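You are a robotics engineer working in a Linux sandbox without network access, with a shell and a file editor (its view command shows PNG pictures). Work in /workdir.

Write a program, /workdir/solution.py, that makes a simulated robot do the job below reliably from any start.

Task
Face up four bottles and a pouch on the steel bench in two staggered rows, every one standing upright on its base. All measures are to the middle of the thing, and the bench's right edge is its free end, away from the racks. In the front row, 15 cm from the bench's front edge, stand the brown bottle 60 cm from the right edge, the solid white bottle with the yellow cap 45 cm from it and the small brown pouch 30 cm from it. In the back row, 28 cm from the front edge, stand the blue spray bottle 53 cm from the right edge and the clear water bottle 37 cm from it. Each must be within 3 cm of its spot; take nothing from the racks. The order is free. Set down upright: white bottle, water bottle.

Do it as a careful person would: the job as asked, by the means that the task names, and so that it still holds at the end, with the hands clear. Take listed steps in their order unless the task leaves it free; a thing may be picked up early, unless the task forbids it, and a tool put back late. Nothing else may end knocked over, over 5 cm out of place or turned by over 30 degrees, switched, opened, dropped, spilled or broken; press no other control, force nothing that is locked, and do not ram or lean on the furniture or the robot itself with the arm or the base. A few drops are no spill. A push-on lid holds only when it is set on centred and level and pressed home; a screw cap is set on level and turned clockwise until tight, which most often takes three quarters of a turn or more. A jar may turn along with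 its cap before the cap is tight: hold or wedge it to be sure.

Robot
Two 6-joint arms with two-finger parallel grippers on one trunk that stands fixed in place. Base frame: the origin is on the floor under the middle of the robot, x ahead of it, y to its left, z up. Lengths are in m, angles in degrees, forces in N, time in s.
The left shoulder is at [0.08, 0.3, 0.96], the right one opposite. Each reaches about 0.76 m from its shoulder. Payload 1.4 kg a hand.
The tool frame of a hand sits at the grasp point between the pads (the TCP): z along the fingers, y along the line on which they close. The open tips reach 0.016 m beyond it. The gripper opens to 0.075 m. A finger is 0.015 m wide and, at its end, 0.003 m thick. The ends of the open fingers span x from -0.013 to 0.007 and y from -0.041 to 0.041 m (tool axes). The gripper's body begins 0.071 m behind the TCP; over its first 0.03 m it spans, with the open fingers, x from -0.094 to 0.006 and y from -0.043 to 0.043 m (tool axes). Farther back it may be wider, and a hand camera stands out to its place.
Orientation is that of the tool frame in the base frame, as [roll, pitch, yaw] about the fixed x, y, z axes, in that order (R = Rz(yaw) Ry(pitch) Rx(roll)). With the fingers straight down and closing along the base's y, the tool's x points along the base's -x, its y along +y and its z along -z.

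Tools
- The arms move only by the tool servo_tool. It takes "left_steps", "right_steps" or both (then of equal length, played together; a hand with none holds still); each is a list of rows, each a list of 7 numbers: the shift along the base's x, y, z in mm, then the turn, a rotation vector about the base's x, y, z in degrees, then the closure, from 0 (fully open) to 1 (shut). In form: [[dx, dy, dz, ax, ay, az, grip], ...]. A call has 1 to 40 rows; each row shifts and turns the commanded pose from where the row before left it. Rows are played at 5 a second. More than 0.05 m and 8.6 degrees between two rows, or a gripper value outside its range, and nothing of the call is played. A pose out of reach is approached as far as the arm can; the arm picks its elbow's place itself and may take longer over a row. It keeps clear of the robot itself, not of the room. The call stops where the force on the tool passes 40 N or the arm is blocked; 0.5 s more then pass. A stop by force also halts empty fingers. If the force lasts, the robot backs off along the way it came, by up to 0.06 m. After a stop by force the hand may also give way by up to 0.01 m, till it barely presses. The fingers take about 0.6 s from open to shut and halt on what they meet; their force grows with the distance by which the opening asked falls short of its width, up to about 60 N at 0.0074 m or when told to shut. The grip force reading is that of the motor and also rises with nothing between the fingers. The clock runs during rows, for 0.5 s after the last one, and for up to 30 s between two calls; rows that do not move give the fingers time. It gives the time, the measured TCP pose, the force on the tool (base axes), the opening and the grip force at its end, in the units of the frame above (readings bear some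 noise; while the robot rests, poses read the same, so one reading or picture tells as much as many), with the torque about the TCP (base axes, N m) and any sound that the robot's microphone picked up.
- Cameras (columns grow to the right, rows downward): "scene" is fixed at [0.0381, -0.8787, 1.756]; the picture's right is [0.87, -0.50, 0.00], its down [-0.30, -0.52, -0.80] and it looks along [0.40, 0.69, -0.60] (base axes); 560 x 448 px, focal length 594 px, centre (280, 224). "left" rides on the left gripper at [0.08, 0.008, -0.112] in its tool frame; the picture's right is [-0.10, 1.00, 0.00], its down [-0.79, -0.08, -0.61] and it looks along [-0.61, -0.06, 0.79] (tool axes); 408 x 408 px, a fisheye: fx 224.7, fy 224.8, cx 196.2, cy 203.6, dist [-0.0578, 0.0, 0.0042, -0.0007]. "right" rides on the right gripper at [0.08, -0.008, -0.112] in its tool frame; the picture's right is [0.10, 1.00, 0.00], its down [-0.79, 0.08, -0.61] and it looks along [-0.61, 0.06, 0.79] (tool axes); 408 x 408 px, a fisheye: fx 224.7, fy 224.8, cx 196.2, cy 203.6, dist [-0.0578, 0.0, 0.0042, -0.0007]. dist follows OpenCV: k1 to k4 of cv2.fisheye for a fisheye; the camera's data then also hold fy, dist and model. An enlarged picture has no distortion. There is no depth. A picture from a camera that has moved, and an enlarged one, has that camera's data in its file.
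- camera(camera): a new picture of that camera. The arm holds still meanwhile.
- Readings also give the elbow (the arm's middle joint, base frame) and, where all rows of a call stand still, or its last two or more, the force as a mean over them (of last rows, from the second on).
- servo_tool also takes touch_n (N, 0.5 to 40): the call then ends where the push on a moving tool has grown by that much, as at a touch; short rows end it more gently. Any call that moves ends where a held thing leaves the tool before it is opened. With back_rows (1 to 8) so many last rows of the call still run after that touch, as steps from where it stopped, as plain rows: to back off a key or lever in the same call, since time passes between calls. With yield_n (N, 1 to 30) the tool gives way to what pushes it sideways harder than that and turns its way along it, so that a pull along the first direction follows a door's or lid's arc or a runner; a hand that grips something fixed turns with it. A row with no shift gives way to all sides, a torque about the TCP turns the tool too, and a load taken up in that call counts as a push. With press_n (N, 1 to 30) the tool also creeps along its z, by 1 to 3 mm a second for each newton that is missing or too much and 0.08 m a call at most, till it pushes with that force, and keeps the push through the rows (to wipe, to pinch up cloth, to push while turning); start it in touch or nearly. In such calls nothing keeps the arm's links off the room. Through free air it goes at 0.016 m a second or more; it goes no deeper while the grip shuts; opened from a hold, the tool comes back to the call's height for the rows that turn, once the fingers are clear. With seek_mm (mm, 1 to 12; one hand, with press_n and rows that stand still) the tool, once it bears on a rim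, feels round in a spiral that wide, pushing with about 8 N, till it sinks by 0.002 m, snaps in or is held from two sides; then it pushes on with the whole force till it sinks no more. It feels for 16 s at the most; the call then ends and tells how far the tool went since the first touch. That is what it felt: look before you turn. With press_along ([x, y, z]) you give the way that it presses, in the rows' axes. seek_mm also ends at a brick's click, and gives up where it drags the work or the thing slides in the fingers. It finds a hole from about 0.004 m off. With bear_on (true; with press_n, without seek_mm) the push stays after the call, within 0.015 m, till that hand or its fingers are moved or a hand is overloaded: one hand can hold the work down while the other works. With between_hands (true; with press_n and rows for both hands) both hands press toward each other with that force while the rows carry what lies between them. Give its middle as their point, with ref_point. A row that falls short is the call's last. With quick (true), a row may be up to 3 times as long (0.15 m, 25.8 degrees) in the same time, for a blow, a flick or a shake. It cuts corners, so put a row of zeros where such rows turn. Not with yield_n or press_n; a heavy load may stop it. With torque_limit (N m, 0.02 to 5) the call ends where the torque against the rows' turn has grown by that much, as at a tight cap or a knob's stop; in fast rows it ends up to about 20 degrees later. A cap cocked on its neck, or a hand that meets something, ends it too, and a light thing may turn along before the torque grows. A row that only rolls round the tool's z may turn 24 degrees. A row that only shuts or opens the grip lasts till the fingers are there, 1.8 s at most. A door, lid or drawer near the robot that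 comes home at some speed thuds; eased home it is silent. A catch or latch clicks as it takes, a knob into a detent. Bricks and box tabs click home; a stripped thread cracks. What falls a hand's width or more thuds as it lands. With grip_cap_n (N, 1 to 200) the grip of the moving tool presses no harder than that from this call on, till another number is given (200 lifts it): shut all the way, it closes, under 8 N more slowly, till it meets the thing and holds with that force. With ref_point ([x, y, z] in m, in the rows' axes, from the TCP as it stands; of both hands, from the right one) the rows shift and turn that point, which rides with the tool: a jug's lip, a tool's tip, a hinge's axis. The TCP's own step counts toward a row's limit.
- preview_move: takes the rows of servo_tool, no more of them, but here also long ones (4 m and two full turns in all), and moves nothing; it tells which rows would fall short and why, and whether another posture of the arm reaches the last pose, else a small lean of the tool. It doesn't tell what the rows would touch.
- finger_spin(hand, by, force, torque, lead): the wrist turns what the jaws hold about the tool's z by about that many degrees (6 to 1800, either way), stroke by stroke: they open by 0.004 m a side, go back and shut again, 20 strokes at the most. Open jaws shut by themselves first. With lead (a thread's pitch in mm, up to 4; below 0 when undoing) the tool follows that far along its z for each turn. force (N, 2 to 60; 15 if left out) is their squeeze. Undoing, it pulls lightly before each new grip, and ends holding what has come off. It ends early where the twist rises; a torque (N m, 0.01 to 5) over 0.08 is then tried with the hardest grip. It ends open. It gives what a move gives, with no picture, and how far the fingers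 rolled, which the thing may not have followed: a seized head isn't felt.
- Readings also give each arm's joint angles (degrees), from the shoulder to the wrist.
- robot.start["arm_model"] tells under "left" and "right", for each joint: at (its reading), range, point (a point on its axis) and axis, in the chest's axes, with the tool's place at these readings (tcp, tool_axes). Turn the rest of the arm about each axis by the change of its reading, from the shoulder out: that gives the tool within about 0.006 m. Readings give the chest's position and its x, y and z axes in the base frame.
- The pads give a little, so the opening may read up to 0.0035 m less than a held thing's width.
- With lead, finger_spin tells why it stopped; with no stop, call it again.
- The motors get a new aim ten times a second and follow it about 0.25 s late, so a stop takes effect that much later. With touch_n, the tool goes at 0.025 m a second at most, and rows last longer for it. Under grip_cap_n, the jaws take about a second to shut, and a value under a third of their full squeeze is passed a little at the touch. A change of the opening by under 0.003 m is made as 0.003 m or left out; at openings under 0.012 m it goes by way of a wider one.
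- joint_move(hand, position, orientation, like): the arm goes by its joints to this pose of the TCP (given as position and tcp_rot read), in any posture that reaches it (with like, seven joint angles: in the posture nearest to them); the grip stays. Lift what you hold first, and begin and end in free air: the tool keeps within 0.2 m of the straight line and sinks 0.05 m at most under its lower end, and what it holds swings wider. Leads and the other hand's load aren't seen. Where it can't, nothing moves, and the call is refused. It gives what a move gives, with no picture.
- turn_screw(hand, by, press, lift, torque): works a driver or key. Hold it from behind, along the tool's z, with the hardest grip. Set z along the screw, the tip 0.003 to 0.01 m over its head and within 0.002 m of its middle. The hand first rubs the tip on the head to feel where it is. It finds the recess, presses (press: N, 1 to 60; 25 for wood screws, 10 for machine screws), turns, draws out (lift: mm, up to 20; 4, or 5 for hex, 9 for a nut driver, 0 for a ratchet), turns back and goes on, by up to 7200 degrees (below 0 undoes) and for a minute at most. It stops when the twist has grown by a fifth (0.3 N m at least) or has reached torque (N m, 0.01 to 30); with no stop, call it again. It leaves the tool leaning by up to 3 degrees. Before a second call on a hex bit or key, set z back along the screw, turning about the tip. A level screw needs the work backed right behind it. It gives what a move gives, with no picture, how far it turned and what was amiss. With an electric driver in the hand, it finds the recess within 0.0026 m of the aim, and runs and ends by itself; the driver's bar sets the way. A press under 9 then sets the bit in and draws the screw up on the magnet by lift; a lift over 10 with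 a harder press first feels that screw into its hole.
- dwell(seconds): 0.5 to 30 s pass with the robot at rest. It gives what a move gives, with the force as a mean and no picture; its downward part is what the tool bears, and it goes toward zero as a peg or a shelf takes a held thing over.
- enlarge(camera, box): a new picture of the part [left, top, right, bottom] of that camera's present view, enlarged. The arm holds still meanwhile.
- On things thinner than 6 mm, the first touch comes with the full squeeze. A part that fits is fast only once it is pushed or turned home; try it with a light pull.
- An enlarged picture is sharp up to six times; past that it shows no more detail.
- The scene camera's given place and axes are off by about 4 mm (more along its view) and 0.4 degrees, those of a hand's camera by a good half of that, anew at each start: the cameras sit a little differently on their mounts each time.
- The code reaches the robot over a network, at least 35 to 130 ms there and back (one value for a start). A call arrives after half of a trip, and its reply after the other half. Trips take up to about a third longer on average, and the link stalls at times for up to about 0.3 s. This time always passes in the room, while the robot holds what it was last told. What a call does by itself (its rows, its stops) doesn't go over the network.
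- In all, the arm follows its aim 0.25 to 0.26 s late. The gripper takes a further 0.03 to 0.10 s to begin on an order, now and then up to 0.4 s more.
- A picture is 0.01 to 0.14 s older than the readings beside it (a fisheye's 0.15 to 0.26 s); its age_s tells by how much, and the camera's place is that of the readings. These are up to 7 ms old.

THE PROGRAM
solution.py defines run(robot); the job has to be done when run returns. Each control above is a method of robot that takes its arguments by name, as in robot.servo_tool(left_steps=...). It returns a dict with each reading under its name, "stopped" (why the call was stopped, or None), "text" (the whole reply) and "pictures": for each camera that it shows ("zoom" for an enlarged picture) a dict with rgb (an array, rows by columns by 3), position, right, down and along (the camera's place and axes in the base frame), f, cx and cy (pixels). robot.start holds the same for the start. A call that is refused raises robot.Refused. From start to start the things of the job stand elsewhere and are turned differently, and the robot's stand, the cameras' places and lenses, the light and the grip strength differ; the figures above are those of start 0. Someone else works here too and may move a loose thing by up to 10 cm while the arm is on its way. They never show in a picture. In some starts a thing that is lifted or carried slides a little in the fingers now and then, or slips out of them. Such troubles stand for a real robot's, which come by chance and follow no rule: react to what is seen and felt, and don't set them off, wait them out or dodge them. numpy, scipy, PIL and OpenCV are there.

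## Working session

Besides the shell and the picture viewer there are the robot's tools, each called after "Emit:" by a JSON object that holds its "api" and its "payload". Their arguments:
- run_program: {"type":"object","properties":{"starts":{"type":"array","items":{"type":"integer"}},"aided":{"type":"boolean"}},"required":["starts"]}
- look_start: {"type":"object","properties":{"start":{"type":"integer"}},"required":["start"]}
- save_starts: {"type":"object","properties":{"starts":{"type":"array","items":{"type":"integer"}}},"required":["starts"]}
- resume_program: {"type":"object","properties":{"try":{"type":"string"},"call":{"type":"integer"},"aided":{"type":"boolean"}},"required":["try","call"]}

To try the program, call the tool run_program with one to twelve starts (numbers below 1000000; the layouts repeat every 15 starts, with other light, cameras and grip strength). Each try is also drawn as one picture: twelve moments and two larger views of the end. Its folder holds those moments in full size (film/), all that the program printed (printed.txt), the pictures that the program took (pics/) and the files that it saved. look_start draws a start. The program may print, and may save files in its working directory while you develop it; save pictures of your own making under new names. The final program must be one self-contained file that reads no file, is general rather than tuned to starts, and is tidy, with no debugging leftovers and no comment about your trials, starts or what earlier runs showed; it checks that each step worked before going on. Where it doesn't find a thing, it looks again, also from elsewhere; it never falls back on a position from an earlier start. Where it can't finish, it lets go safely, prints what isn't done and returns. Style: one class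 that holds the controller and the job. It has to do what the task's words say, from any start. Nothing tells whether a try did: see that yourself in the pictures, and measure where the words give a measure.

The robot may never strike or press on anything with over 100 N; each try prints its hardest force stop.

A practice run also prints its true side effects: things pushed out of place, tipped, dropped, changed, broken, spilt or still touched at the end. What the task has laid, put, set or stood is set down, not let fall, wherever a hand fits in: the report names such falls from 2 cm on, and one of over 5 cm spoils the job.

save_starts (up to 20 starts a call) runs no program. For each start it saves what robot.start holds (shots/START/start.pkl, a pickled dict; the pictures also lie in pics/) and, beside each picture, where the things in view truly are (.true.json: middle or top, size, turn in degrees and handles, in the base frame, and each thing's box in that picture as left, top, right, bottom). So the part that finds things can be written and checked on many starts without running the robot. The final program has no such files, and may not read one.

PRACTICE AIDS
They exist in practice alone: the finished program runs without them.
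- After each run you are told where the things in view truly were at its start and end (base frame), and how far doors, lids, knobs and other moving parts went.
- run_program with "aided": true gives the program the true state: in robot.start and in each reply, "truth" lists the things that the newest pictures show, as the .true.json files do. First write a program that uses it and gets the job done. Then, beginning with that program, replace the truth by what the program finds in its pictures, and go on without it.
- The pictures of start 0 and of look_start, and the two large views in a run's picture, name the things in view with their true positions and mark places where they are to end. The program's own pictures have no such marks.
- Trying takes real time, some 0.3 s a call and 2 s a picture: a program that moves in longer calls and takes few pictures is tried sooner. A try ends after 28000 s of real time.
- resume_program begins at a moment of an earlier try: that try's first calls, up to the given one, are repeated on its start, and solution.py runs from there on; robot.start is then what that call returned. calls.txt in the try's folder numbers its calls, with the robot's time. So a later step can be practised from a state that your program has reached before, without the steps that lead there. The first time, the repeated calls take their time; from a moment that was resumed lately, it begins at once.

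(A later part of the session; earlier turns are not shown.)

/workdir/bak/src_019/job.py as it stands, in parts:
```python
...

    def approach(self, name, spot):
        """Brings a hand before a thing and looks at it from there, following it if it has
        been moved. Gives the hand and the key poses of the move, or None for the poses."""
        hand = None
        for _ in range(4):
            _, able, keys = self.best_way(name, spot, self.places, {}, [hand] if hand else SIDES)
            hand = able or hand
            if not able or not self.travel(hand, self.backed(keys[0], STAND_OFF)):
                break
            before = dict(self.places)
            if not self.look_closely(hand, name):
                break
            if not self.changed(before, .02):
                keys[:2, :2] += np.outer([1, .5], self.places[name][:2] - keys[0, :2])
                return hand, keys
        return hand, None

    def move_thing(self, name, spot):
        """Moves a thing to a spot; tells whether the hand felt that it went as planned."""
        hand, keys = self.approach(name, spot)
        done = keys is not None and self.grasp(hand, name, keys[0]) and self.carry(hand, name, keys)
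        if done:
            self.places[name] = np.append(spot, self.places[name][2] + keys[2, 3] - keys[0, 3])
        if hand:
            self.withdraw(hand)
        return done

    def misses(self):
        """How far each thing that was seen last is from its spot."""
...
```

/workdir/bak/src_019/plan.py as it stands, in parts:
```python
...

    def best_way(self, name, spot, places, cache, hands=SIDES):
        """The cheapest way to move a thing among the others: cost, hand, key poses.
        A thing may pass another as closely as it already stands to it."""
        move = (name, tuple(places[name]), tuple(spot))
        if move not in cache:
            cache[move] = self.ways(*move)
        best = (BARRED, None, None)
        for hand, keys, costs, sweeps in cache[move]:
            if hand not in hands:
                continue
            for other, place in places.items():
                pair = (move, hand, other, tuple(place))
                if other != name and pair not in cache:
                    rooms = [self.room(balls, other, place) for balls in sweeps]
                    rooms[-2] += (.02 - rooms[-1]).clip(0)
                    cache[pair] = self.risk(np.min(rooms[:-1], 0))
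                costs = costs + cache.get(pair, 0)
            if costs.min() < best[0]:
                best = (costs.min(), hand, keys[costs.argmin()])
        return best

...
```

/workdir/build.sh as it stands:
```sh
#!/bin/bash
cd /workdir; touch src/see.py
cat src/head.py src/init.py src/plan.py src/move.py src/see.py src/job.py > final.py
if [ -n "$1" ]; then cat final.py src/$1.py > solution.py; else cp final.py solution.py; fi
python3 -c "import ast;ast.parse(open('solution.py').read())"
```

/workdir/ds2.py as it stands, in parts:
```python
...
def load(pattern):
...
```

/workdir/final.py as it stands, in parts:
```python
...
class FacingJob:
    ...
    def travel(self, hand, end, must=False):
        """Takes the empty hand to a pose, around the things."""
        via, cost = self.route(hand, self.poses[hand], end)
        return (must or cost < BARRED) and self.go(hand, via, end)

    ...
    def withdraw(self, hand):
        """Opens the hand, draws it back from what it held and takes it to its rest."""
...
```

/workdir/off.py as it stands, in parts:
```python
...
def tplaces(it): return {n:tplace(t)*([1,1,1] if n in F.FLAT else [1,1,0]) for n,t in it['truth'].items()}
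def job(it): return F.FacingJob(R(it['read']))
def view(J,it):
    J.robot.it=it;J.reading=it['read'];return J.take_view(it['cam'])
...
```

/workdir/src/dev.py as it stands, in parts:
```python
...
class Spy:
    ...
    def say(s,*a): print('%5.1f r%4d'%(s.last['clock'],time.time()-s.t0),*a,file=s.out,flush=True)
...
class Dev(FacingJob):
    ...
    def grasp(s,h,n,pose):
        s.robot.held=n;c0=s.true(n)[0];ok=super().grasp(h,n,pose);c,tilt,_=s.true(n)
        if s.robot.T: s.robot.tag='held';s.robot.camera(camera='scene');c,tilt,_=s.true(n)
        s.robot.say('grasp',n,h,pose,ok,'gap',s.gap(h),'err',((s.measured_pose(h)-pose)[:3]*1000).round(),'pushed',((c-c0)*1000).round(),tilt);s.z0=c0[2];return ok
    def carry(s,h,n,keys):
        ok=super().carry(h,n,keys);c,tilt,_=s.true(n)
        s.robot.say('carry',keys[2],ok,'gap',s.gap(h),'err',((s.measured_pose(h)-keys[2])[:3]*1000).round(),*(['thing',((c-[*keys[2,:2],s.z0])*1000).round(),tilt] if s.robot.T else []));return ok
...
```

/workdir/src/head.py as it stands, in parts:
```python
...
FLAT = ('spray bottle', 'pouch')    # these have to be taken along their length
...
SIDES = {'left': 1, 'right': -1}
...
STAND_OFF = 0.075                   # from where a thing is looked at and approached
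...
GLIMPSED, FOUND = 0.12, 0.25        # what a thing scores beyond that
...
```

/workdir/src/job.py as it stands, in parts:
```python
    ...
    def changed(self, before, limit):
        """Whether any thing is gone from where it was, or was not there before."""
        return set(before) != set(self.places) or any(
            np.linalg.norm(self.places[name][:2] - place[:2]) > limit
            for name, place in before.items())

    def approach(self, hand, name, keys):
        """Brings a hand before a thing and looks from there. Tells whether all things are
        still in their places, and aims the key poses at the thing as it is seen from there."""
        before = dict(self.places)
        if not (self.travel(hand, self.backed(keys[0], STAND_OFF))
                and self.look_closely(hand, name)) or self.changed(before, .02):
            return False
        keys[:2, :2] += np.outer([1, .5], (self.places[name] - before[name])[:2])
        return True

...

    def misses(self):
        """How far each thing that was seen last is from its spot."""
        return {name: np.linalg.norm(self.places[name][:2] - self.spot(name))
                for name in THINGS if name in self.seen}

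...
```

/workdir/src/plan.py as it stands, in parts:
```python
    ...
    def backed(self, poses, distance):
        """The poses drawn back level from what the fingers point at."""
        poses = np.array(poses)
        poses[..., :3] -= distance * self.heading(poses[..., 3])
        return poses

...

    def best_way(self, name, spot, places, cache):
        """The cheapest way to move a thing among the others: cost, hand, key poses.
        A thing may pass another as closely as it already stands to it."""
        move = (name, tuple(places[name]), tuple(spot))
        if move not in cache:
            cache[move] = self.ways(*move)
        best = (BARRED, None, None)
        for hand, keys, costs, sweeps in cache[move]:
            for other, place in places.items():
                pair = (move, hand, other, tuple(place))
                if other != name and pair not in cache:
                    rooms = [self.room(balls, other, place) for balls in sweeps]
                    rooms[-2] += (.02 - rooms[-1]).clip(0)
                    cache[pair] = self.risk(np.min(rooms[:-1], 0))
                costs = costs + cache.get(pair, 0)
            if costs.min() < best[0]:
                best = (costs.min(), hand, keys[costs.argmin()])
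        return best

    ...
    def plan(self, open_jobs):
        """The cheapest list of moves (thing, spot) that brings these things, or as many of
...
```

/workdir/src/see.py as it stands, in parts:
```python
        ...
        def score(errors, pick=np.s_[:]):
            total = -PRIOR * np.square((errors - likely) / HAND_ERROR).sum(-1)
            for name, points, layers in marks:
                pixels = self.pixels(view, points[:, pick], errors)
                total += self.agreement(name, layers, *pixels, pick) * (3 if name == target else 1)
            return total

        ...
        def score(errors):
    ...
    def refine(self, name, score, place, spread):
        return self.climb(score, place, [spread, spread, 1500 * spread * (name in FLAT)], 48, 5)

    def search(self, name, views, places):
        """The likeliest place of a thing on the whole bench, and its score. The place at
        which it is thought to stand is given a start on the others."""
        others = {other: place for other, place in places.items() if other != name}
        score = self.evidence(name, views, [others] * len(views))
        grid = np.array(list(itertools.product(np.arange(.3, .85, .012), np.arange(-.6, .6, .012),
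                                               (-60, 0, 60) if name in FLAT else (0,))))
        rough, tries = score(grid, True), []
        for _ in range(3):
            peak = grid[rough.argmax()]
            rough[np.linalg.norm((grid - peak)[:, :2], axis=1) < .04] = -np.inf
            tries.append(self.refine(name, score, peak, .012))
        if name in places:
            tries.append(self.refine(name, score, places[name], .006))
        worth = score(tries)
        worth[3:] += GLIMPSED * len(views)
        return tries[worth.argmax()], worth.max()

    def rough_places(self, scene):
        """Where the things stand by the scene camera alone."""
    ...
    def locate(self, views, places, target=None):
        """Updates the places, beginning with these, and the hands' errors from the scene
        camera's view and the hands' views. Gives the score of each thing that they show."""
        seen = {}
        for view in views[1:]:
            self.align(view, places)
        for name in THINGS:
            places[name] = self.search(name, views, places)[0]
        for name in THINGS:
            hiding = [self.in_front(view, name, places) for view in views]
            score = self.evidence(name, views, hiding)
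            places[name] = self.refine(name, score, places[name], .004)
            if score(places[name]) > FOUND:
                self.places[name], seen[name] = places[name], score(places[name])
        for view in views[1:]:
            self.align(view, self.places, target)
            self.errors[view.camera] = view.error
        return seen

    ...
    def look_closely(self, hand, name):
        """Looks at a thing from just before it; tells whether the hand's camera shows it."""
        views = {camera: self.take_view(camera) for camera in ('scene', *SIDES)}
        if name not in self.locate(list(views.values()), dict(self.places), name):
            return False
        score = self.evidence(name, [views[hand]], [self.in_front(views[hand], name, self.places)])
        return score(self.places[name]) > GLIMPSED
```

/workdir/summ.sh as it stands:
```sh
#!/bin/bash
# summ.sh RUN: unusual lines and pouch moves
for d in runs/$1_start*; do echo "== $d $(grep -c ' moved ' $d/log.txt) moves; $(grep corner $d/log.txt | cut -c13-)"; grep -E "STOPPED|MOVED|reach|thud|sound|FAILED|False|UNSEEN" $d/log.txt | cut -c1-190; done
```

```bash
cd /workdir && python - <<'EOF'
def sub(path, old, new):
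    s=open(path).read()
    assert s.count(old)==1, (path, old, s.count(old))
    open(path,'w').write(s.replace(old,new))
sub('src/plan.py', "    def best_way(self, name, spot, places, cache):", "    def best_way(self, name, spot, places, cache, hands=SIDES):")
sub('src/plan.py', """        for hand, keys, costs, sweeps in cache[move]:
""", """        for hand, keys, costs, sweeps in cache[move]:
            if hand not in hands:
                continue
""")
s=open('src/job.py').read()
a=s.index("    def approach("); b=s.index("    def misses(")
s=s[:a]+'''    def approach(self, name, spot):
        """Brings a hand before a thing and looks from there, going round a flat thing that
        proves to stand askew. Gives the hand and the key poses of the move, or None for the
        poses if anything is no longer where it was."""
        hand = None
        for _ in range(3):
            before = dict(self.places)
            _, able, keys = self.best_way(name, spot, before, {}, [hand] if hand else SIDES)
            hand = able or hand
            if not (able and self.travel(hand, self.backed(keys[0], STAND_OFF))
                    and self.look_closely(hand, name)) or self.changed(before, .02):
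                break
            if name not in FLAT or abs((keys[0, 3] - self.places[name][2] + 90) % 180 - 90) < 18:
                keys[:2, :2] += np.outer([1, .5], (self.places[name] - before[name])[:2])
                return hand, keys
        return hand, None

    def move_thing(self, name, spot):
        """Moves a thing to a spot; tells whether the hand felt that it went as planned."""
        hand, keys = self.approach(name, spot)
        done = keys is not None and self.grasp(hand, name, keys[0]) and self.carry(hand, name, keys)
        if done:
            self.places[name] = np.append(spot, self.places[name][2] + keys[2, 3] - keys[0, 3])
        if hand:
            self.withdraw(hand)
        return done

'''+s[b:]
open('src/job.py','w').write(s)
sub('src/see.py', """    def search(self, name, views, places):
""", """    def settle(self, name, score, place):
        \"\"\"The best fit near a place. A flat thing is also tried turned, since from one side
        it looks much the same turned either way.\"\"\"
        tries = [self.refine(name, score, place + [0, 0, turn], .004)
                 for turn in ((0, -25, 25, -50, 50) if name in FLAT else (0,))]
        worth = score(tries)
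        worth[0] += GLIMPSED / 2
        return tries[worth.argmax()]

    def search(self, name, views, places):
""")
sub('src/see.py', "            places[name] = self.refine(name, score, places[name], .004)\n", "            places[name] = self.settle(name, score, places[name])\n")
EOF
./build.sh dev
export OMP_NUM_THREADS=1 OPENBLAS_NUM_THREADS=1
cat > t21.py <<'EOF'
# replay of a run's looks through locate, with the expected places taken from the truth when a thing was moved
from off import *
from multiprocessing import Pool
import sys
def run(d):
    I=[i for i in load(d) if i['tag']!='held'];G=[I[k:k+3] for k in range(0,len(I),3)];J=job(G[0][0]);last=None;out=[]
    for k,g in enumerate(G[:22]):
        V=[view(J,it) for it in g];P=tplaces(g[2])
        if last:
            for n in P:
                if np.linalg.norm((P[n]-last[n])[:2])>.02: J.places[n]=P[n]+[.005,.005,0]
        last=P;t=time.time()
        seen=J.locate(V,dict(J.places),g[0]['tag'][6:]) if g[0]['tag'].startswith('close') else J.locate(V,J.rough_places(V[0]))
        out.append('%s %s %.0fs '%(d[5:],g[0]['tag'][:9],time.time()-t)+' '.join('%s %.1f %s'%(n[:3],seen.get(n,0),((J.places[n]-P[n])*[1e3,1e3,1]).round()) for n in F.FLAT))
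    return '\n'.join(out)
if __name__=='__main__':
    cv2.setNumThreads(1)
    with Pool(2) as p: print('\n'.join(p.map(run,sys.argv[1:],1)))
EOF
python t21.py runs/021_start55 runs/021_start58
```

```text
021_start55 first 5s spr 1.4 [ 4. -7.  3.] pou 1.9 [-12.  -1.  -6.]
021_start55 first 5s spr 1.5 [ 2. -6.  3.] pou 1.9 [-13.   0.  -5.]
021_start55 first 5s spr 1.6 [ 2. -6.  1.] pou 1.4 [-13.   1.  -6.]
021_start55 first 5s spr 1.5 [ 2. -6.  3.] pou 1.5 [-13.   0.  -6.]
021_start55 survey 5s spr 1.5 [ 2. -6.  3.] pou 2.0 [-13.  -0.  -6.]
021_start55 close whi 4s spr 1.4 [ 1. -5.  3.] pou 0.7 [-10.  -9.  -6.]
021_start55 survey 5s spr 1.3 [ 1. -6.  4.] pou 1.9 [-10.  -5.  -3.]
021_start55 close bro 4s spr 1.2 [ 1. -6.  5.] pou 1.2 [-10.  -5.  -3.]
021_start55 survey 5s spr 1.3 [ 1. -6.  4.] pou 1.9 [-10.  -5.  -3.]
021_start55 close pou 4s spr 1.0 [-1. -4.  3.] pou 1.6 [-10.  -5.  -3.]
021_start55 survey 5s spr 1.2 [-1. -4.  2.] pou 1.7 [-9. -1.  7.]
021_start55 close wat 4s spr 0.9 [-1. -4.  3.] pou 0.9 [-7. -9. -1.]
021_start55 survey 5s spr 1.1 [ 0. -5.  2.] pou 1.7 [-8. -3. 10.]
021_start55 close pou 4s spr 1.1 [-1. -4.  2.] pou 1.7 [-8. -3.  9.]
021_start55 survey 5s spr 1.3 [-2. -4.  3.] pou 1.8 [-8. -4.  5.]
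021_start55 close spr 4s spr 1.0 [-1. -5.  8.] pou 1.3 [-1. -2.  3.]
021_start55 survey 5s spr 0.8 [ -0. -12.  -4.] pou 1.8 [ -3. -10.   4.]
021_start55 close bro 4s spr 0.6 [  3. -10. -15.] pou 1.8 [ -4. -10.   4.]
021_start55 survey 5s spr 1.0 [ -0. -13.  33.] pou 1.8 [-4. -6.  3.]
021_start55 close spr 4s spr 1.1 [ -1. -10.  -2.] pou 1.1 [-1. -5.  4.]
021_start55 survey 5s spr 0.0 [5. 5. 0.] pou 1.8 [-3. -9.  4.]
021_start55 survey 5s spr 0.0 [5. 5. 0.] pou 1.1 [-6. -5.  2.]
021_start58 first 5s spr 1.6 [ 7. -2. -2.] pou 2.2 [ 2. -4. -6.]
021_start58 first 5s spr 1.5 [ 7. -2. -4.] pou 2.2 [ 2. -5. -6.]
021_start58 first 5s spr 1.6 [ 6. -5. -3.] pou 1.4 [ 2. -4. -6.]
021_start58 first 5s spr 1.5 [ 6. -5.  1.] pou 1.7 [ 3. -4. -6.]
021_start58 survey 4s spr 1.6 [ 7. -3. -2.] pou 2.2 [ 3. -5. -5.]
021_start58 close spr 3s spr 1.6 [ 6. -3. -2.] pou 1.4 [ 3. -5. -6.]
021_start58 survey 3s spr 1.7 [ 6. -6. -2.] pou 2.1 [ 3. -5. -5.]
021_start58 close bro 2s spr 0.9 [ 6. -6.  0.] pou 1.4 [ 3. -5. -6.]
021_start58 survey 3s spr 1.8 [ 7. -7.  3.] pou 2.1 [ 2. -5. -6.]
021_start58 close spr 2s spr 2.0 [ 7. -6. -3.] pou 1.5 [ 3. -4. -5.]
021_start58 survey 3s spr 1.5 [ 6. -5.  3.] pou 2.2 [ 2. -4. -6.]
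021_start58 close whi 3s spr 1.4 [ 5. -3. -6.] pou 1.5 [ 3. -5. -6.]
021_start58 survey 5s spr 1.1 [ 6. -5.  1.] pou 2.1 [ 2. -5. -6.]
021_start58 close pou 4s spr 1.3 [ 6. -4. -1.] pou 1.9 [ 3. -5. -5.]
021_start58 survey 5s spr 1.1 [ 6. -5.  1.] pou 2.1 [ 7. -8.  2.]
021_start58 close pou 4s spr 1.3 [ 6. -5. -2.] pou 1.9 [ 7. -8.  2.]
021_start58 survey 5s spr 1.1 [ 6. -5. -0.] pou 1.9 [ 7. -4.  2.]
021_start58 close pou 4s spr 1.3 [ 7. -5. -1.] pou 1.8 [ 7. -4.  1.]
021_start58 survey 5s spr 1.1 [ 6. -5.  2.] pou 1.6 [ 8. -7.  2.]
021_start58 close wat 4s spr 0.8 [ 5. -4. -3.] pou 1.2 [ 9. -7.  2.]
021_start58 survey 5s spr 1.1 [ 6. -6.  1.] pou 1.7 [ 8. -8.  3.]
021_start58 close pou 4s spr 1.4 [ 6. -5. -1.] pou 1.7 [ 8. -7.  4.]
```

```bash
cd /workdir && cat build.sh && cat src/dev.py > src/exp3.py && cat >> src/exp3.py <<'EOF'
_mt=Dev.move_thing
def mt(s,n,spot):
    s.count=getattr(s,'count',-1)+1
    if s.count in (0,3,6):
        r=np.random.default_rng(int(s.places[n][0]*1e6));a=np.radians(180+r.uniform(-70,70));d=r.uniform(.025,.09)
        s.places[n]=s.places[n]+[d*np.cos(a),d*np.sin(a),0];s.robot.say('FAKE False',n,round(d,3),round(np.degrees(a)))
    return _mt(s,n,spot)
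Dev.move_thing=mt
EOF
./build.sh exp3
```

```text
#!/bin/bash
cd /workdir; touch src/see.py
cat src/head.py src/init.py src/plan.py src/move.py src/see.py src/job.py > final.py
if [ -n "$1" ]; then cat final.py src/$1.py > solution.py; else cp final.py solution.py; fi
python3 -c "import ast;ast.parse(open('solution.py').read())"
```

Emit:
{"api": "run_program", "payload": {"starts": [55,62,63,64,65,66], "aided": true}}

```text
start 55: the program ran to its end; ended at 440 s after 196 calls; force stops 0; side effects: none; picture: runs/022_start55/film.png
truly, at the start (base frame, m): pine disinfectant bottle middle [0.705, 0.039, 0.992], turned -90.0 degrees; bench front strip top [0.49, 0.215, 0.9], turned -90.0 degrees; fabric whitener bottle middle [0.705, -0.101, 0.998], turned -90.0 degrees; glass cleaner spray bottle middle [0.67, 0.169, 1.02], turned 0.0 degrees; stock bench top [0.879, 0.215, 0.9], turned -90.0 degrees; water bottle middle [0.668, -0.284, 1.006], turned -1.0 degrees; small wool wash pouch middle [0.52, -0.277, 1.007], turned 0.0 degrees; right cupboard door middle [0.397, -0.231, 0.499], turned to 0.0 degrees (shut 0.0, open 100.0); top bench drawer middle [0.54, 0.607, 0.744], slid to 0.0 (shut 0.0, open 0.4); spray trigger middle [0.637, 0.169, 1.1], turned to -0.0 degrees (shut 0.0, open 20.0); left cupboard door middle [0.397, 0.161, 0.499], turned to 0.0 degrees (shut 0.0, open 100.0); lid middle [0.668, -0.284, 1.11], turned -1.0 degrees
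truly, at the end (base frame, m): pine disinfectant bottle middle [0.491, 0.123, 0.992], turned -90.0 degrees; bench front strip top [0.49, 0.215, 0.9], turned -90.0 degrees; fabric whitener bottle middle [0.498, -0.025, 0.998], turned -91.0 degrees; glass cleaner spray bottle middle [0.634, 0.051, 1.02], turned 7.0 degrees; stock bench top [0.879, 0.215, 0.9], turned -90.0 degrees; water bottle middle [0.631, -0.107, 1.006], turned 14.0 degrees; small wool wash pouch middle [0.508, -0.178, 1.007]; cream cap middle [0.491, 0.123, 1.079], turned -90.0 degrees; yellow cap middle [0.498, -0.025, 1.089], turned -91.0 degrees; lid middle [0.631, -0.107, 1.11], turned 14.0 degrees; spray trigger middle [0.601, 0.046, 1.1], turned to -0.0 degrees (shut 0.0, open 20.0)
truly, parts that move: right cupboard door turns from 0 (shut) to 100 (open) degrees: 0 at the start, 0 to 0 on the way, 0 at the end; top bench drawer slides from 0 (shut) to 400 (open) mm: 0 at the start, 0 to 0 on the way, 0 at the end; spray trigger turns from 0 (shut) to 20 (open) degrees: -0 at the start, -0 to -0 on the way, -0 at the end; left cupboard door turns from 0 (shut) to 100 (open) degrees: 0 at the start, 0 to 0 on the way, 0 at the end; price checker switch turns from 8 (shut) to -8 (open) degrees: -8 at the start, -8 to -8 on the way, -8 at the end; printer power switch turns from 8 (shut) to -8 (open) degrees: 8 at the start, 8 to 8 on the way, 8 at the end; green print key slides from 0 (shut) to 4 (open) mm: -0 at the start, -0 to -0 on the way, -0 at the end; printer lid turns from 0 (shut) to 100 (open) degrees: -0 at the start, -0 to -0 on the way, -0 at the end
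Done: the brown bottle stands 1.3 cm from its spot.
Done: the white bottle stands 0.6 cm from its spot.
Done: the pouch stands 0.5 cm from its spot.
Done: the spray bottle stands 0.4 cm from its spot.
Done: the water bottle stands 0.2 cm from its spot.
true misses {'brown': [-19.0, -2.0], 'white': [-12.0, -0.0], 'pouch': [-2.0, -3.0], 'spray': [-6.0, -4.0], 'water': [-9.0, -2.0]}

start 62: the program ran to its end; ended at 380 s after 166 calls; force stops 0; side effects: none; picture: runs/022_start62/film.png
truly, at the start (base frame, m): pine disinfectant bottle middle [0.705, 0.137, 0.992], turned -90.0 degrees; bench front strip top [0.49, 0.315, 0.9], turned -90.0 degrees; fabric whitener bottle middle [0.705, -0.003, 0.998], turned -90.0 degrees; glass cleaner spray bottle middle [0.663, 0.263, 1.02], turned 0.0 degrees; stock bench top [0.879, 0.315, 0.9], turned -90.0 degrees; water bottle middle [0.68, -0.178, 1.006], turned -75.0 degrees; small wool wash pouch middle [0.506, -0.17, 1.007], turned 0.0 degrees; spray trigger middle [0.63, 0.263, 1.1], turned to -0.0 degrees (shut 0.0, open 20.0); left cupboard door middle [0.397, 0.261, 0.499], turned to 0.0 degrees (shut 0.0, open 100.0); right cupboard door middle [0.397, -0.131, 0.499], turned to 0.0 degrees (shut 0.0, open 100.0)
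truly, at the end (base frame, m): pine disinfectant bottle middle [0.499, 0.222, 0.992], turned -91.0 degrees; bench front strip top [0.49, 0.315, 0.9], turned -90.0 degrees; fabric whitener bottle middle [0.51, 0.07, 0.998], turned -89.0 degrees; glass cleaner spray bottle middle [0.63, 0.143, 1.02], turned 8.0 degrees; stock bench top [0.879, 0.315, 0.9], turned -90.0 degrees; water bottle middle [0.644, -0.008, 1.006], turned -61.0 degrees; small wool wash pouch middle [0.52, -0.074, 1.007]; cream cap middle [0.499, 0.222, 1.079], turned -91.0 degrees; yellow cap middle [0.51, 0.07, 1.089], turned -89.0 degrees; spray trigger middle [0.597, 0.138, 1.1], turned to -0.0 degrees (shut 0.0, open 20.0)
truly, parts that move: spray trigger turns from 0 (shut) to 20 (open) degrees: -0 at the start, -0 to -0 on the way, -0 at the end; left cupboard door turns from 0 (shut) to 100 (open) degrees: 0 at the start, 0 to 0 on the way, 0 at the end; right cupboard door turns from 0 (shut) to 100 (open) degrees: 0 at the start, 0 to 0 on the way, 0 at the end; price checker switch turns from 8 (shut) to -8 (open) degrees: -8 at the start, -8 to -8 on the way, -8 at the end; printer power switch turns from 8 (shut) to -8 (open) degrees: 8 at the start, 8 to 8 on the way, 8 at the end; green print key slides from 0 (shut) to 4 (open) mm: -0 at the start, -0 to -0 on the way, -0 at the end; printer lid turns from 0 (shut) to 100 (open) degrees: -0 at the start, -0 to -0 on the way, -0 at the end; kitchen scale tare button slides from 0 (shut) to 2 (open) mm: -0 at the start, -0 to -0 on the way, -0 at the end
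Done: the brown bottle stands 0.6 cm from its spot.
Done: the white bottle stands 0.5 cm from its spot.
Done: the pouch stands 1.0 cm from its spot.
Done: the spray bottle stands 1.2 cm from its spot.
Done: the water bottle stands 0.7 cm from its spot.
true misses {'brown': [-11.0, -3.0], 'white': [0.0, -5.0], 'pouch': [10.0, 1.0], 'spray': [-10.0, -12.0], 'water': [4.0, -3.0]}

start 63: the program ran to its end; ended at 403 s after 181 calls; force stops 0; side effects: none; picture: runs/022_start63/film.png
truly, at the start (base frame, m): pine disinfectant bottle middle [0.686, 0.02, 0.992], turned -90.0 degrees; bench front strip top [0.49, 0.215, 0.9], turned -90.0 degrees; fabric whitener bottle middle [0.686, -0.12, 0.998], turned -90.0 degrees; glass cleaner spray bottle middle [0.663, 0.192, 1.02], turned 0.0 degrees; stock bench top [0.879, 0.215, 0.9], turned -90.0 degrees; water bottle middle [0.682, -0.278, 1.006], turned -65.0 degrees; small wool wash pouch middle [0.525, -0.272, 1.007], turned 0.0 degrees; right cupboard door middle [0.397, -0.231, 0.499], turned to 0.0 degrees (shut 0.0, open 100.0); spray trigger middle [0.63, 0.192, 1.1], turned to -0.0 degrees (shut 0.0, open 20.0); top bench drawer middle [0.54, 0.607, 0.744], slid to 0.0 (shut 0.0, open 0.4); left cupboard door middle [0.397, 0.161, 0.499], turned to 0.0 degrees (shut 0.0, open 100.0); lid middle [0.682, -0.278, 1.11], turned -65.0 degrees
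truly, at the end (base frame, m): pine disinfectant bottle middle [0.505, 0.12, 0.992], turned -89.0 degrees; bench front strip top [0.49, 0.215, 0.9], turned -90.0 degrees; fabric whitener bottle middle [0.508, -0.035, 0.998], turned -90.0 degrees; glass cleaner spray bottle middle [0.63, 0.049, 1.02], turned -6.0 degrees; stock bench top [0.879, 0.215, 0.9], turned -90.0 degrees; water bottle middle [0.648, -0.111, 1.006], turned -51.0 degrees; small wool wash pouch middle [0.509, -0.176, 1.007]; cream cap middle [0.505, 0.12, 1.079], turned -89.0 degrees; yellow cap middle [0.508, -0.035, 1.089], turned -90.0 degrees; spray trigger middle [0.597, 0.053, 1.1], turned to -0.0 degrees (shut 0.0, open 20.0); lid middle [0.648, -0.111, 1.11], turned -51.0 degrees
truly, parts that move: right cupboard door turns from 0 (shut) to 100 (open) degrees: 0 at the start, 0 to 0 on the way, 0 at the end; spray trigger turns from 0 (shut) to 20 (open) degrees: -0 at the start, -0 to -0 on the way, -0 at the end; top bench drawer slides from 0 (shut) to 400 (open) mm: 0 at the start, 0 to 0 on the way, 0 at the end; left cupboard door turns from 0 (shut) to 100 (open) degrees: 0 at the start, 0 to 0 on the way, 0 at the end; kitchen scale tare button slides from 0 (shut) to 2 (open) mm: -0 at the start, -0 to -0 on the way, -0 at the end; printer power switch turns from 8 (shut) to -8 (open) degrees: 8 at the start, 8 to 8 on the way, 8 at the end; green print key slides from 0 (shut) to 4 (open) mm: -0 at the start, -0 to -0 on the way, -0 at the end; price checker switch turns from 8 (shut) to -8 (open) degrees: -8 at the start, -8 to -8 on the way, -8 at the end
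Done: the brown bottle stands 0.3 cm from its spot.
Done: the white bottle stands 0.6 cm from its spot.
Done: the pouch stands 0.4 cm from its spot.
Done: the spray bottle stands 0.7 cm from its spot.
Done: the water bottle stands 1.0 cm from its spot.
true misses {'brown': [-5.0, -5.0], 'white': [-2.0, -10.0], 'pouch': [-1.0, -1.0], 'spray': [-10.0, -6.0], 'water': [8.0, -6.0]}

start 64: the program ran to its end; ended at 369 s after 166 calls; force stops 0; side effects: none; picture: runs/022_start64/film.png
truly, at the start (base frame, m): pine disinfectant bottle middle [0.705, 0.02, 0.992], turned -90.0 degrees; bench front strip top [0.49, 0.215, 0.9], turned -90.0 degrees; fabric whitener bottle middle [0.705, -0.12, 0.998], turned -90.0 degrees; glass cleaner spray bottle middle [0.678, 0.19, 1.02], turned 0.0 degrees; stock bench top [0.879, 0.215, 0.9], turned -90.0 degrees; water bottle middle [0.68, -0.293, 1.006], turned -96.0 degrees; small wool wash pouch middle [0.551, -0.282, 1.007], turned 0.0 degrees; right cupboard door middle [0.397, -0.231, 0.499], turned to 0.0 degrees (shut 0.0, open 100.0); top bench drawer middle [0.54, 0.607, 0.744], slid to 0.0 (shut 0.0, open 0.4); spray trigger middle [0.645, 0.19, 1.1], turned to -0.0 degrees (shut 0.0, open 20.0); left cupboard door middle [0.397, 0.161, 0.499], turned to 0.0 degrees (shut 0.0, open 100.0); lid middle [0.68, -0.293, 1.11], turned -96.0 degrees
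truly, at the end (base frame, m): pine disinfectant bottle middle [0.5, 0.127, 0.992], turned -89.0 degrees; bench front strip top [0.49, 0.215, 0.9], turned -90.0 degrees; fabric whitener bottle middle [0.501, -0.025, 0.998], turned -90.0 degrees; glass cleaner spray bottle middle [0.633, 0.056, 1.02], turned 1.0 degrees; stock bench top [0.879, 0.215, 0.9], turned -90.0 degrees; water bottle middle [0.64, -0.109, 1.006], turned -82.0 degrees; small wool wash pouch middle [0.514, -0.167, 1.007]; cream cap middle [0.5, 0.127, 1.079], turned -89.0 degrees; yellow cap middle [0.501, -0.025, 1.089], turned -90.0 degrees; spray trigger middle [0.599, 0.055, 1.1], turned to -0.0 degrees (shut 0.0, open 20.0); lid middle [0.64, -0.109, 1.11], turned -82.0 degrees
truly, parts that move: right cupboard door turns from 0 (shut) to 100 (open) degrees: 0 at the start, 0 to 0 on the way, 0 at the end; top bench drawer slides from 0 (shut) to 400 (open) mm: 0 at the start, 0 to 0 on the way, 0 at the end; spray trigger turns from 0 (shut) to 20 (open) degrees: -0 at the start, -0 to -0 on the way, -0 at the end; left cupboard door turns from 0 (shut) to 100 (open) degrees: 0 at the start, 0 to 0 on the way, 0 at the end; printer power switch turns from 8 (shut) to -8 (open) degrees: 8 at the start, 8 to 8 on the way, 8 at the end; price checker switch turns from 8 (shut) to -8 (open) degrees: -8 at the start, -8 to -8 on the way, -8 at the end; green print key slides from 0 (shut) to 4 (open) mm: -0 at the start, -0 to -0 on the way, -0 at the end; kitchen scale tare button slides from 0 (shut) to 2 (open) mm: -0 at the start, -0 to -0 on the way, -0 at the end
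Done: the brown bottle stands 0.4 cm from its spot.
Done: the white bottle stands 0.4 cm from its spot.
Done: the pouch stands 1.2 cm from its spot.
Done: the spray bottle stands 0.3 cm from its spot.
Done: the water bottle stands 0.4 cm from its spot.
true misses {'brown': [-10.0, 2.0], 'white': [-9.0, -0.0], 'pouch': [4.0, 8.0], 'spray': [-7.0, 1.0], 'water': [0.0, -4.0]}

start 65: the program ran to its end; ended at 386 s after 181 calls; force stops 0; side effects: none; picture: runs/022_start65/film.png
truly, at the start (base frame, m): pine disinfectant bottle middle [0.655, 0.032, 0.992], turned -90.0 degrees; bench front strip top [0.44, 0.215, 0.9], turned -90.0 degrees; fabric whitener bottle middle [0.655, -0.108, 0.998], turned -90.0 degrees; glass cleaner spray bottle middle [0.626, 0.165, 1.02], turned 0.0 degrees; stock bench top [0.828, 0.215, 0.9], turned -90.0 degrees; water bottle middle [0.645, -0.28, 1.006], turned 55.0 degrees; small wool wash pouch middle [0.497, -0.264, 1.007], turned 0.0 degrees; spray trigger middle [0.593, 0.165, 1.1], turned to -0.0 degrees (shut 0.0, open 20.0); cream cap middle [0.655, 0.032, 1.079], turned -90.0 degrees
truly, at the end (base frame, m): pine disinfectant bottle middle [0.452, 0.119, 0.992], turned -105.0 degrees; bench front strip top [0.44, 0.215, 0.9], turned -90.0 degrees; fabric whitener bottle middle [0.454, -0.03, 0.998], turned -89.0 degrees; glass cleaner spray bottle middle [0.582, 0.046, 1.02], turned 0.0 degrees; stock bench top [0.828, 0.215, 0.9], turned -90.0 degrees; water bottle middle [0.592, -0.107, 1.006], turned 70.0 degrees; small wool wash pouch middle [0.463, -0.17, 1.007]; cream cap middle [0.452, 0.119, 1.079], turned -105.0 degrees; yellow cap middle [0.454, -0.03, 1.089],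 turned -89.0 degrees; spray trigger middle [0.548, 0.046, 1.1], turned to -0.0 degrees (shut 0.0, open 20.0); lid middle [0.592, -0.107, 1.11], turned 70.0 degrees
truly, parts that move: spray trigger turns from 0 (shut) to 20 (open) degrees: -0 at the start, -0 to -0 on the way, -0 at the end; kitchen scale tare button slides from 0 (shut) to 2 (open) mm: -0 at the start, -0 to -0 on the way, -0 at the end; printer power switch turns from 8 (shut) to -8 (open) degrees: 8 at the start, 8 to 8 on the way, 8 at the end; price checker switch turns from 8 (shut) to -8 (open) degrees: -8 at the start, -8 to -8 on the way, -8 at the end; green print key slides from 0 (shut) to 4 (open) mm: -0 at the start, -0 to -0 on the way, -0 at the end; printer lid turns from 0 (shut) to 100 (open) degrees: -0 at the start, -0 to -0 on the way, -0 at the end
Done: the brown bottle stands 0.4 cm from its spot.
Done: the white bottle stands 0.3 cm from its spot.
Done: the pouch stands 0.4 cm from its spot.
Done: the spray bottle stands 0.6 cm from its spot.
Done: the water bottle stands 0.4 cm from its spot.
true misses {'brown': [-8.0, -6.0], 'white': [-6.0, -5.0], 'pouch': [3.0, 5.0], 'spray': [-8.0, -9.0], 'water': [2.0, -2.0]}

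start 66: the program ran to its end; ended at 365 s after 158 calls; force stops 0; side effects: none; picture: runs/022_start66/film.png
truly, at the start (base frame, m): pine disinfectant bottle middle [0.668, 0.07, 0.992], turned -90.0 degrees; bench front strip top [0.44, 0.265, 0.9], turned -90.0 degrees; fabric whitener bottle middle [0.668, -0.07, 0.998], turned -90.0 degrees; glass cleaner spray bottle middle [0.617, 0.241, 1.02], turned 0.0 degrees; stock bench top [0.828, 0.265, 0.9], turned -90.0 degrees; water bottle middle [0.634, -0.22, 1.006], turned 85.0 degrees; small wool wash pouch middle [0.489, -0.219, 1.007], turned 0.0 degrees; spray trigger middle [0.584, 0.241, 1.1], turned to -0.0 degrees (shut 0.0, open 20.0); cream cap middle [0.668, 0.07, 1.079], turned -90.0 degrees
truly, at the end (base frame, m): pine disinfectant bottle middle [0.456, 0.163, 0.992], turned -90.0 degrees; bench front strip top [0.44, 0.265, 0.9], turned -90.0 degrees; fabric whitener bottle middle [0.454, 0.024, 0.998], turned -92.0 degrees; glass cleaner spray bottle middle [0.597, 0.104, 1.02], turned -42.0 degrees; stock bench top [0.828, 0.265, 0.9], turned -90.0 degrees; water bottle middle [0.588, -0.057, 1.006], turned 99.0 degrees; small wool wash pouch middle [0.474, -0.122, 1.007]; cream cap middle [0.456, 0.163, 1.079], turned -90.0 degrees; yellow cap middle [0.454, 0.024, 1.089], turned -92.0 degrees; spray trigger middle [0.572, 0.127, 1.1], turned to -0.0 degrees (shut 0.0, open 20.0); lid middle [0.588, -0.057, 1.11], turned 99.0 degrees
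truly, parts that move: spray trigger turns from 0 (shut) to 20 (open) degrees: -0 at the start, -0 to -0 on the way, -0 at the end; printer power switch turns from 8 (shut) to -8 (open) degrees: 8 at the start, 8 to 8 on the way, 8 at the end; kitchen scale tare button slides from 0 (shut) to 2 (open) mm: -0 at the start, -0 to -0 on the way, -0 at the end; green print key slides from 0 (shut) to 4 (open) mm: -0 at the start, -0 to -0 on the way, -0 at the end; printer lid turns from 0 (shut) to 100 (open) degrees: -0 at the start, -0 to -0 on the way, -0 at the end; price checker switch turns from 8 (shut) to -8 (open) degrees: -8 at the start, -8 to -8 on the way, -8 at the end
Done: the brown bottle stands 0.5 cm from its spot.
Done: the white bottle stands 0.7 cm from its spot.
Done: the pouch stands 1.3 cm from its spot.
Done: the spray bottle stands 1.0 cm from its spot.
Done: the water bottle stands 0.2 cm from its spot.
true misses {'brown': [-4.0, -12.0], 'white': [-6.0, -1.0], 'pouch': [14.0, 3.0], 'spray': [7.0, -1.0], 'water': [-2.0, -2.0]}
```

```bash
cd /workdir; ./summ.sh 022 | cut -c1-170; grep -h grasp runs/022_start*/log.txt | awk '{print}' | grep -E "spray|pouch" | cut -c13-150
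```

```text
== runs/022_start55 13 moves; corner [ 0.347 -0.483 -0.922] [ 0.36  -0.475  0.   ] scene [ 0.2 -0.3 -0.1  1.9 -1.4  0.4]
 41.4 r 130 FAKE False spray bottle 0.083 161
 69.2 r 155 moved spray bottle False off [196. 174.] 0 0.0
142.7 r 280 FAKE False spray bottle 0.03 237
160.3 r 300 moved spray bottle False off [-167.  -35.] 0 -16.0
225.0 r 421 FAKE False white bottle 0.063 199
243.6 r 439 moved white bottle False off [201. -65.] 0 -90.0
== runs/022_start62 11 moves; corner [ 0.366 -0.381 -0.075] [ 0.36  -0.375  0.   ] scene [-0.1 -0.1 -0.   0.6 -0.3 -1.7]
 47.5 r 140 FAKE False spray bottle 0.039 169
 70.4 r 162 moved spray bottle False off [177. 164.] 0 0.0
144.3 r 285 FAKE False spray bottle 0.085 245
161.0 r 306 moved spray bottle False off [-168.  -53.] 0 -5.0
218.1 r 387 STOPPED stopped in row 8 (right hand): the held thing left the tool; the commanded pose is now the measured one
218.1 r 387 carry [ 0.516  0.069  1.088 10.     0.   ] False gap 0.0 err [190. -79.  93.] thing [187. -75.   0.] 0
226.5 r 392 moved white bottle False off [187. -75.] 0 -89.0
226.5 r 401 FAKE False white bottle 0.043 130
247.4 r 418 moved white bottle False off [187. -75.] 0 -89.0
== runs/022_start63 12 moves; corner [ 0.367 -0.484  0.261] [ 0.36  -0.475  0.   ] scene [-0.4 -0.1 -0.2  1.8 -1.6 -1.4]
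 47.0 r 139 FAKE False brown bottle 0.047 160
 69.7 r 161 moved brown bottle False off [201. 118.] 0 -90.0
132.7 r 406 STOPPED stopped in row 9 (left hand): the held thing left the tool; the commanded pose is now the measured one
132.7 r 406 carry [ 0.644  0.048  1.123 -3.445  0.   ] False gap 0.0 err [ 23. 116.  77.] thing [ 17. 141.   0.] 0
139.0 r 435 moved spray bottle False off [ 17. 141.] 0 -2.0
139.0 r 451 FAKE False spray bottle 0.071 239
160.4 r 562 moved spray bottle False off [ 17. 141.] 0 -2.0
216.8 r 879 STOPPED stopped in row 8 (left hand): the held thing left the tool; the commanded pose is now the measured one
216.8 r 879 carry [  0.514   0.117   1.077 -40.      8.   ] False gap 0.0 err [ -35. -208.   96.] thing [ -48. -212.    0.] 0
223.3 r 911 moved brown bottle False off [ -48. -212.] 0 -89.0
223.3 r 923 FAKE False brown bottle 0.039 165
243.4 r1022 moved brown bottle False off [ -48. -212.] 0 -89.0
== runs/022_start64 11 moves; corner [ 0.362 -0.473  0.215] [ 0.36  -0.475  0.   ] scene [-0.2 -0.1 -0.1  0.7 -0.7  1.5]
 41.6 r 135 FAKE False brown bottle 0.081 204
 73.0 r 166 moved brown bottle False off [225. 108.] 0 -90.0
146.8 r 474 FAKE False pouch 0.077 204
162.4 r 557 moved pouch False off [69. 91.] 0 0.0
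230.2 r 758 FAKE False pouch 0.042 241
245.7 r 774 moved pouch False off [69. 91.] 0 0.0
== runs/022_start65 12 moves; corner [ 0.312 -0.482  0.697] [ 0.31  -0.475  0.   ] scene [-0.1  0.1 -0.3  1.6 -2.2 -0.6]
 37.8 r  92 FAKE False brown bottle 0.081 195
 66.1 r 127 moved brown bottle False off [228. 128.] 0 -90.0
143.2 r 451 FAKE False pouch 0.029 206
158.2 r 529 moved pouch False off [ 66. 117.] 0 0.0
223.7 r 726 FAKE False pouch 0.049 243
239.1 r 741 moved pouch False off [ 66. 117.] 0 0.0
== runs/022_start66 10 moves; corner [ 0.314 -0.435  0.489] [ 0.31  -0.425  0.   ] scene [ 0.   0.1  0.2 -0.6  0.6  2.5]
 40.3 r 136 FAKE False white bottle 0.06 216
 77.5 r 170 moved white bottle False off [208. -86.] 0 -90.0
152.3 r 303 FAKE False water bottle 0.031 212
251.8 r 454 FAKE False brown bottle 0.058 242
270.4 r 470 moved brown bottle False off [239. -71.] 0 -90.0
grasp spray bottle left [0.681 0.162 1.123 1.475 8.   ] True gap 0.0229 err [ 0. -0. -1.] pushed [1. 0. 0.] 0
grasp pouch right [ 0.506 -0.28   1.1   -4.65  24.   ] True gap 0.0019 err [ 1. -0.  0.] pushed [-4.  0.  0.] None
grasp spray bottle left [  0.468  -0.001   1.123 -14.504   8.   ] True gap 0.0229 err [ 1. -0.  3.] pushed [-1. -1.  1.] 0
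grasp pouch right [ 0.468 -0.401  1.1    5.304 24.   ] True gap 0.0019 err [ 2. -1.  1.] pushed [-1. -1.  0.] None
grasp spray bottle right [0.639 0.032 1.123 7.08  0.   ] True gap 0.0229 err [ 1.  0. -0.] pushed [1. 1. 1.] 0
grasp spray bottle left [ 0.674  0.261  1.123 -3.313 16.   ] True gap 0.0228 err [0. 1. 2.] pushed [ 1. -2.  1.] 1
grasp spray bottle left [ 0.488  0.095  1.123 -6.059  8.   ] True gap 0.0228 err [ 2. -0.  4.] pushed [ 0. -1.  1.] 1
grasp pouch right [ 0.501 -0.173  1.1   -6.085 24.   ] True gap 0.0018 err [ 1.  2. -1.] pushed [-5. -1. -1.] None
grasp pouch right [ 0.492 -0.278  1.1   -4.015 40.   ] True gap 0.0016 err [2. 1. 2.] pushed [-1. -1.  0.] None
grasp spray bottle left [ 0.672  0.191  1.123 -3.445  0.   ] True gap 0.0229 err [ 1.  1. -0.] pushed [ 1. -3.  0.] 0
grasp spray bottle left [ 0.669  0.189  1.123 -6.111  0.   ] True gap 0.0229 err [ 0.  1. -2.] pushed [ 0. -1.  0.] 0
grasp pouch right [ 0.518 -0.275  1.1   -7.103 24.   ] True gap 0.0016 err [ 1. -0.  0.] pushed [-4.  0.  0.] None
grasp pouch right [ 0.496 -0.384  1.1   -6.72  24.   ] True gap 0.0018 err [ 1. -0.  1.] pushed [-1. -2.  0.] None
grasp spray bottle left [0.685 0.192 1.123 0.535 0.   ] True gap 0.023 err [1. 0. 1.] pushed [ 1. -2.  1.] 1
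grasp pouch right [ 0.544 -0.275  1.1   -3.82  24.   ] True gap 0.0018 err [ 1. -0. -1.] pushed [-4.  2.  0.] None
grasp pouch right [ 0.473 -0.372  1.1    3.116 24.   ] True gap 0.0018 err [ 1. -1.  2.] pushed [0. 1. 0.] None
grasp pouch right [ 0.492 -0.166  1.1    7.952 24.   ] True gap 0.0018 err [-1.  1. -2.] pushed [1. 1. 0.] None
grasp spray bottle left [ 0.626  0.167  1.123 -1.704  0.   ] True gap 0.0227 err [0. 2. 0.] pushed [ 1. -3.  1.] 1
grasp pouch right [ 0.482 -0.266  1.1   -3.523 24.   ] True gap 0.0017 err [1. 0. 1.] pushed [-5.  1.  0.] None
grasp pouch right [  0.408  -0.377   1.1   -11.214  40.   ] True gap 0.0016 err [ 1. -0.  1.] pushed [-1. -2.  0.] None
grasp pouch right [ 0.439 -0.182  1.1   -0.915 24.   ] True gap 0.0016 err [1. 2. 1.] pushed [-2.  1.  0.] None
grasp pouch right [ 0.477 -0.224  1.1   -3.874 24.   ] True gap 0.0019 err [2. 0. 3.] pushed [-3.  1.  0.] None
grasp pouch right [ 0.437 -0.331  1.1   -8.372 40.   ] True gap 0.0016 err [ 1. -0.  1.] pushed [ 0. -1.  0.] None
grasp spray bottle left [  0.618   0.238   1.123 -12.947  24.   ] True gap 0.0229 err [ 1. -1. -1.] pushed [ 2. -4.  1.] 0
```

```bash
cd /workdir && grep -B2 -A6 "FAKE False water" runs/022_start66/log.txt | cut -c1-200; grep -B1 -A4 "FAKE False" runs/022_start55/log.txt | cut -c1-200; sed -n 1,200p runs/022_start55/log.txt | grep -E "plan|corner" | cut -c1-250
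```

```text
152.3 r 294 moved pouch True off [9. 9.] None -9
152.3 r 303   see bro 2.4(2,-3) whi 2.6(1,-3) pou 1.6(-3,-5,-0) spr 1.4(3,-0,-6) wat 1.5(2,-4) l[0,2,0,4,2,-13] r[-1,-3,1,-4,-3,4] 
152.3 r 303 FAKE False water bottle 0.031 212
161.8 r 317   see bro 2.0(2,-3) whi 1.3(1,-3) pou 1.2(-1,-9,3) spr 1.0(2,-0,-9) wat 0.9(-6,-15) l[0,2,-1,6,4,-12] r[-1,2,1,-2,-12,10] 
171.6 r 325 grasp water bottle right [ 0.628 -0.235  1.105  0.    24.   ] True gap 0.0304 err [-1. -0.  2.] pushed [ 0. -1.  1.] 0
177.8 r 334 carry [ 0.591 -0.063  1.105 15.    24.   ] True gap 0.0304 err [2. 1. 3.] thing [10. 15.  1.] 1
185.1 r 342 moved water bottle True off [10. 14.] 0 99.0
185.1 r 352   see bro 1.6(1,-2) whi 2.7(2,-4) pou 1.7(1,-8,3) spr 1.4(2,-0,-6) wat 1.6(2,-4) l[-1,2,0,3,0,-15] r[-1,-3,1,-3,-7,6] 
185.1 r 356 plan [('water', [0.28, 0.37]), ('pouch', [0.15, 0.3]), ('brown', [0.12, 0.57]), ('spray', [0.28, 0.53]), ('brown', [0.15, 0.6])]
 41.4 r 130 plan [('spray', [0.12, 0.48]), ('brown', [0.15, 0.6]), ('spray', [0.28, 0.53]), ('white', [0.15, 0.45]), ('pouch', [0.12, 0.1]), ('water', [0.28, 0.37]), ('pouch', [0.15, 0.3])]
 41.4 r 130 FAKE False spray bottle 0.083 161
 60.7 r 150   see bro 1.8(6,-9) whi 1.9(5,-10) pou 1.4(-7,-1,-5) spr 1.4(11,-7,1) wat 0.7(4,-13) l[1,-1,1,2,-6,1] r[-1,1,-3,-20,5,12] 
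 69.2 r 155 moved spray bottle False off [196. 174.] 0 0.0
 69.2 r 170   see bro 1.9(5,-9) whi 2.2(5,-10) pou 2.0(-8,-0,-6) spr 1.5(10,-8,1) wat 1.1(4,-14) l[2,-2,0,0,-3,1] r[-1,1,-3,-23,6,12] 
 69.2 r 176 plan [('spray', [0.12, 0.48]), ('brown', [0.15, 0.6]), ('spray', [0.28, 0.53]), ('white', [0.15, 0.45]), ('pouch', [0.12, 0.1]), ('water', [0.28, 0.37]), ('pouch', [0.15, 0.3])]
--
142.7 r 280   see bro 2.0(4,-8) whi 1.9(6,-11) pou 1.9(-6,-4,-4) spr 1.7(0,-7,2) wat 1.0(4,-13) l[2,-2,0,2,-2,-1] r[-2,0,-3,-14,2,7] 
142.7 r 280 FAKE False spray bottle 0.03 237
151.9 r 294   see bro 1.7(4,-8) whi 2.2(6,-12) pou 1.6(-4,-6,-5) spr 1.5(0,-11,-1) wat 1.2(4,-12) l[1,-2,2,-3,-13,4] r[-2,0,-2,-8,-4,6] 
160.3 r 300 moved spray bottle False off [-167.  -35.] 0 -16.0
160.3 r 311   see bro 2.0(3,-8) whi 2.0(6,-12) pou 1.9(-6,-4,-5) spr 1.8(0,-7,2) wat 1.0(4,-13) l[2,-2,0,-4,-3,-2] r[-2,0,-2,-13,1,8] 
160.3 r 314 plan [('pouch', [0.12, 0.1]), ('spray', [0.28, 0.53]), ('white', [0.15, 0.45]), ('water', [0.28, 0.37]), ('pouch', [0.15, 0.3])]
--
225.0 r 421   see bro 2.3(3,-7) whi 1.9(5,-11) pou 1.7(-2,-10,6) spr 1.0(5,-11,9) wat 1.1(4,-13) l[2,-2,0,0,-1,0] r[-2,-1,-2,-12,-3,2] 
225.0 r 421 FAKE False white bottle 0.063 199
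235.0 r 434   see bro 1.6(3,-7) whi 1.8(5,-9) pou 0.7(-1,-10,-1) spr 1.3(4,-10,5) wat 0.9(5,-14) l[2,-2,0,-1,-2,0] r[-1,0,0,-2,-14,-3] 
243.6 r 439 moved white bottle False off [201. -65.] 0 -90.0
243.6 r 447   see bro 2.4(3,-7) whi 1.9(5,-12) pou 1.7(0,-12,3) spr 1.1(4,-11,8) wat 1.3(4,-13) l[2,-2,0,1,0,-1] r[-1,-1,-1,-7,-10,1] 
243.6 r 447 plan [('white', [0.15, 0.45]), ('water', [0.28, 0.37]), ('pouch', [0.15, 0.3])]
 27.9 r  78 corner [ 0.347 -0.483 -0.922] [ 0.36  -0.475  0.   ] scene [ 0.2 -0.3 -0.1  1.9 -1.4  0.4]
 41.4 r 130 plan [('spray', [0.12, 0.48]), ('brown', [0.15, 0.6]), ('spray', [0.28, 0.53]), ('white', [0.15, 0.45]), ('pouch', [0.12, 0.1]), ('water', [0.28, 0.37]), ('pouch', [0.15, 0.3])]
 69.2 r 176 plan [('spray', [0.12, 0.48]), ('brown', [0.15, 0.6]), ('spray', [0.28, 0.53]), ('white', [0.15, 0.45]), ('pouch', [0.12, 0.1]), ('water', [0.28, 0.37]), ('pouch', [0.15, 0.3])]
160.3 r 314 plan [('pouch', [0.12, 0.1]), ('spray', [0.28, 0.53]), ('white', [0.15, 0.45]), ('water', [0.28, 0.37]), ('pouch', [0.15, 0.3])]
192.4 r 375 plan [('spray', [0.28, 0.53]), ('white', [0.15, 0.45]), ('water', [0.28, 0.37]), ('pouch', [0.15, 0.3])]
243.6 r 447 plan [('white', [0.15, 0.45]), ('water', [0.28, 0.37]), ('pouch', [0.15, 0.3])]
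343.1 r 594 plan [('white', [0.12, 0.38]), ('spray', [0.28, 0.53]), ('white', [0.15, 0.45])]
439.3 r 860 plan []
```

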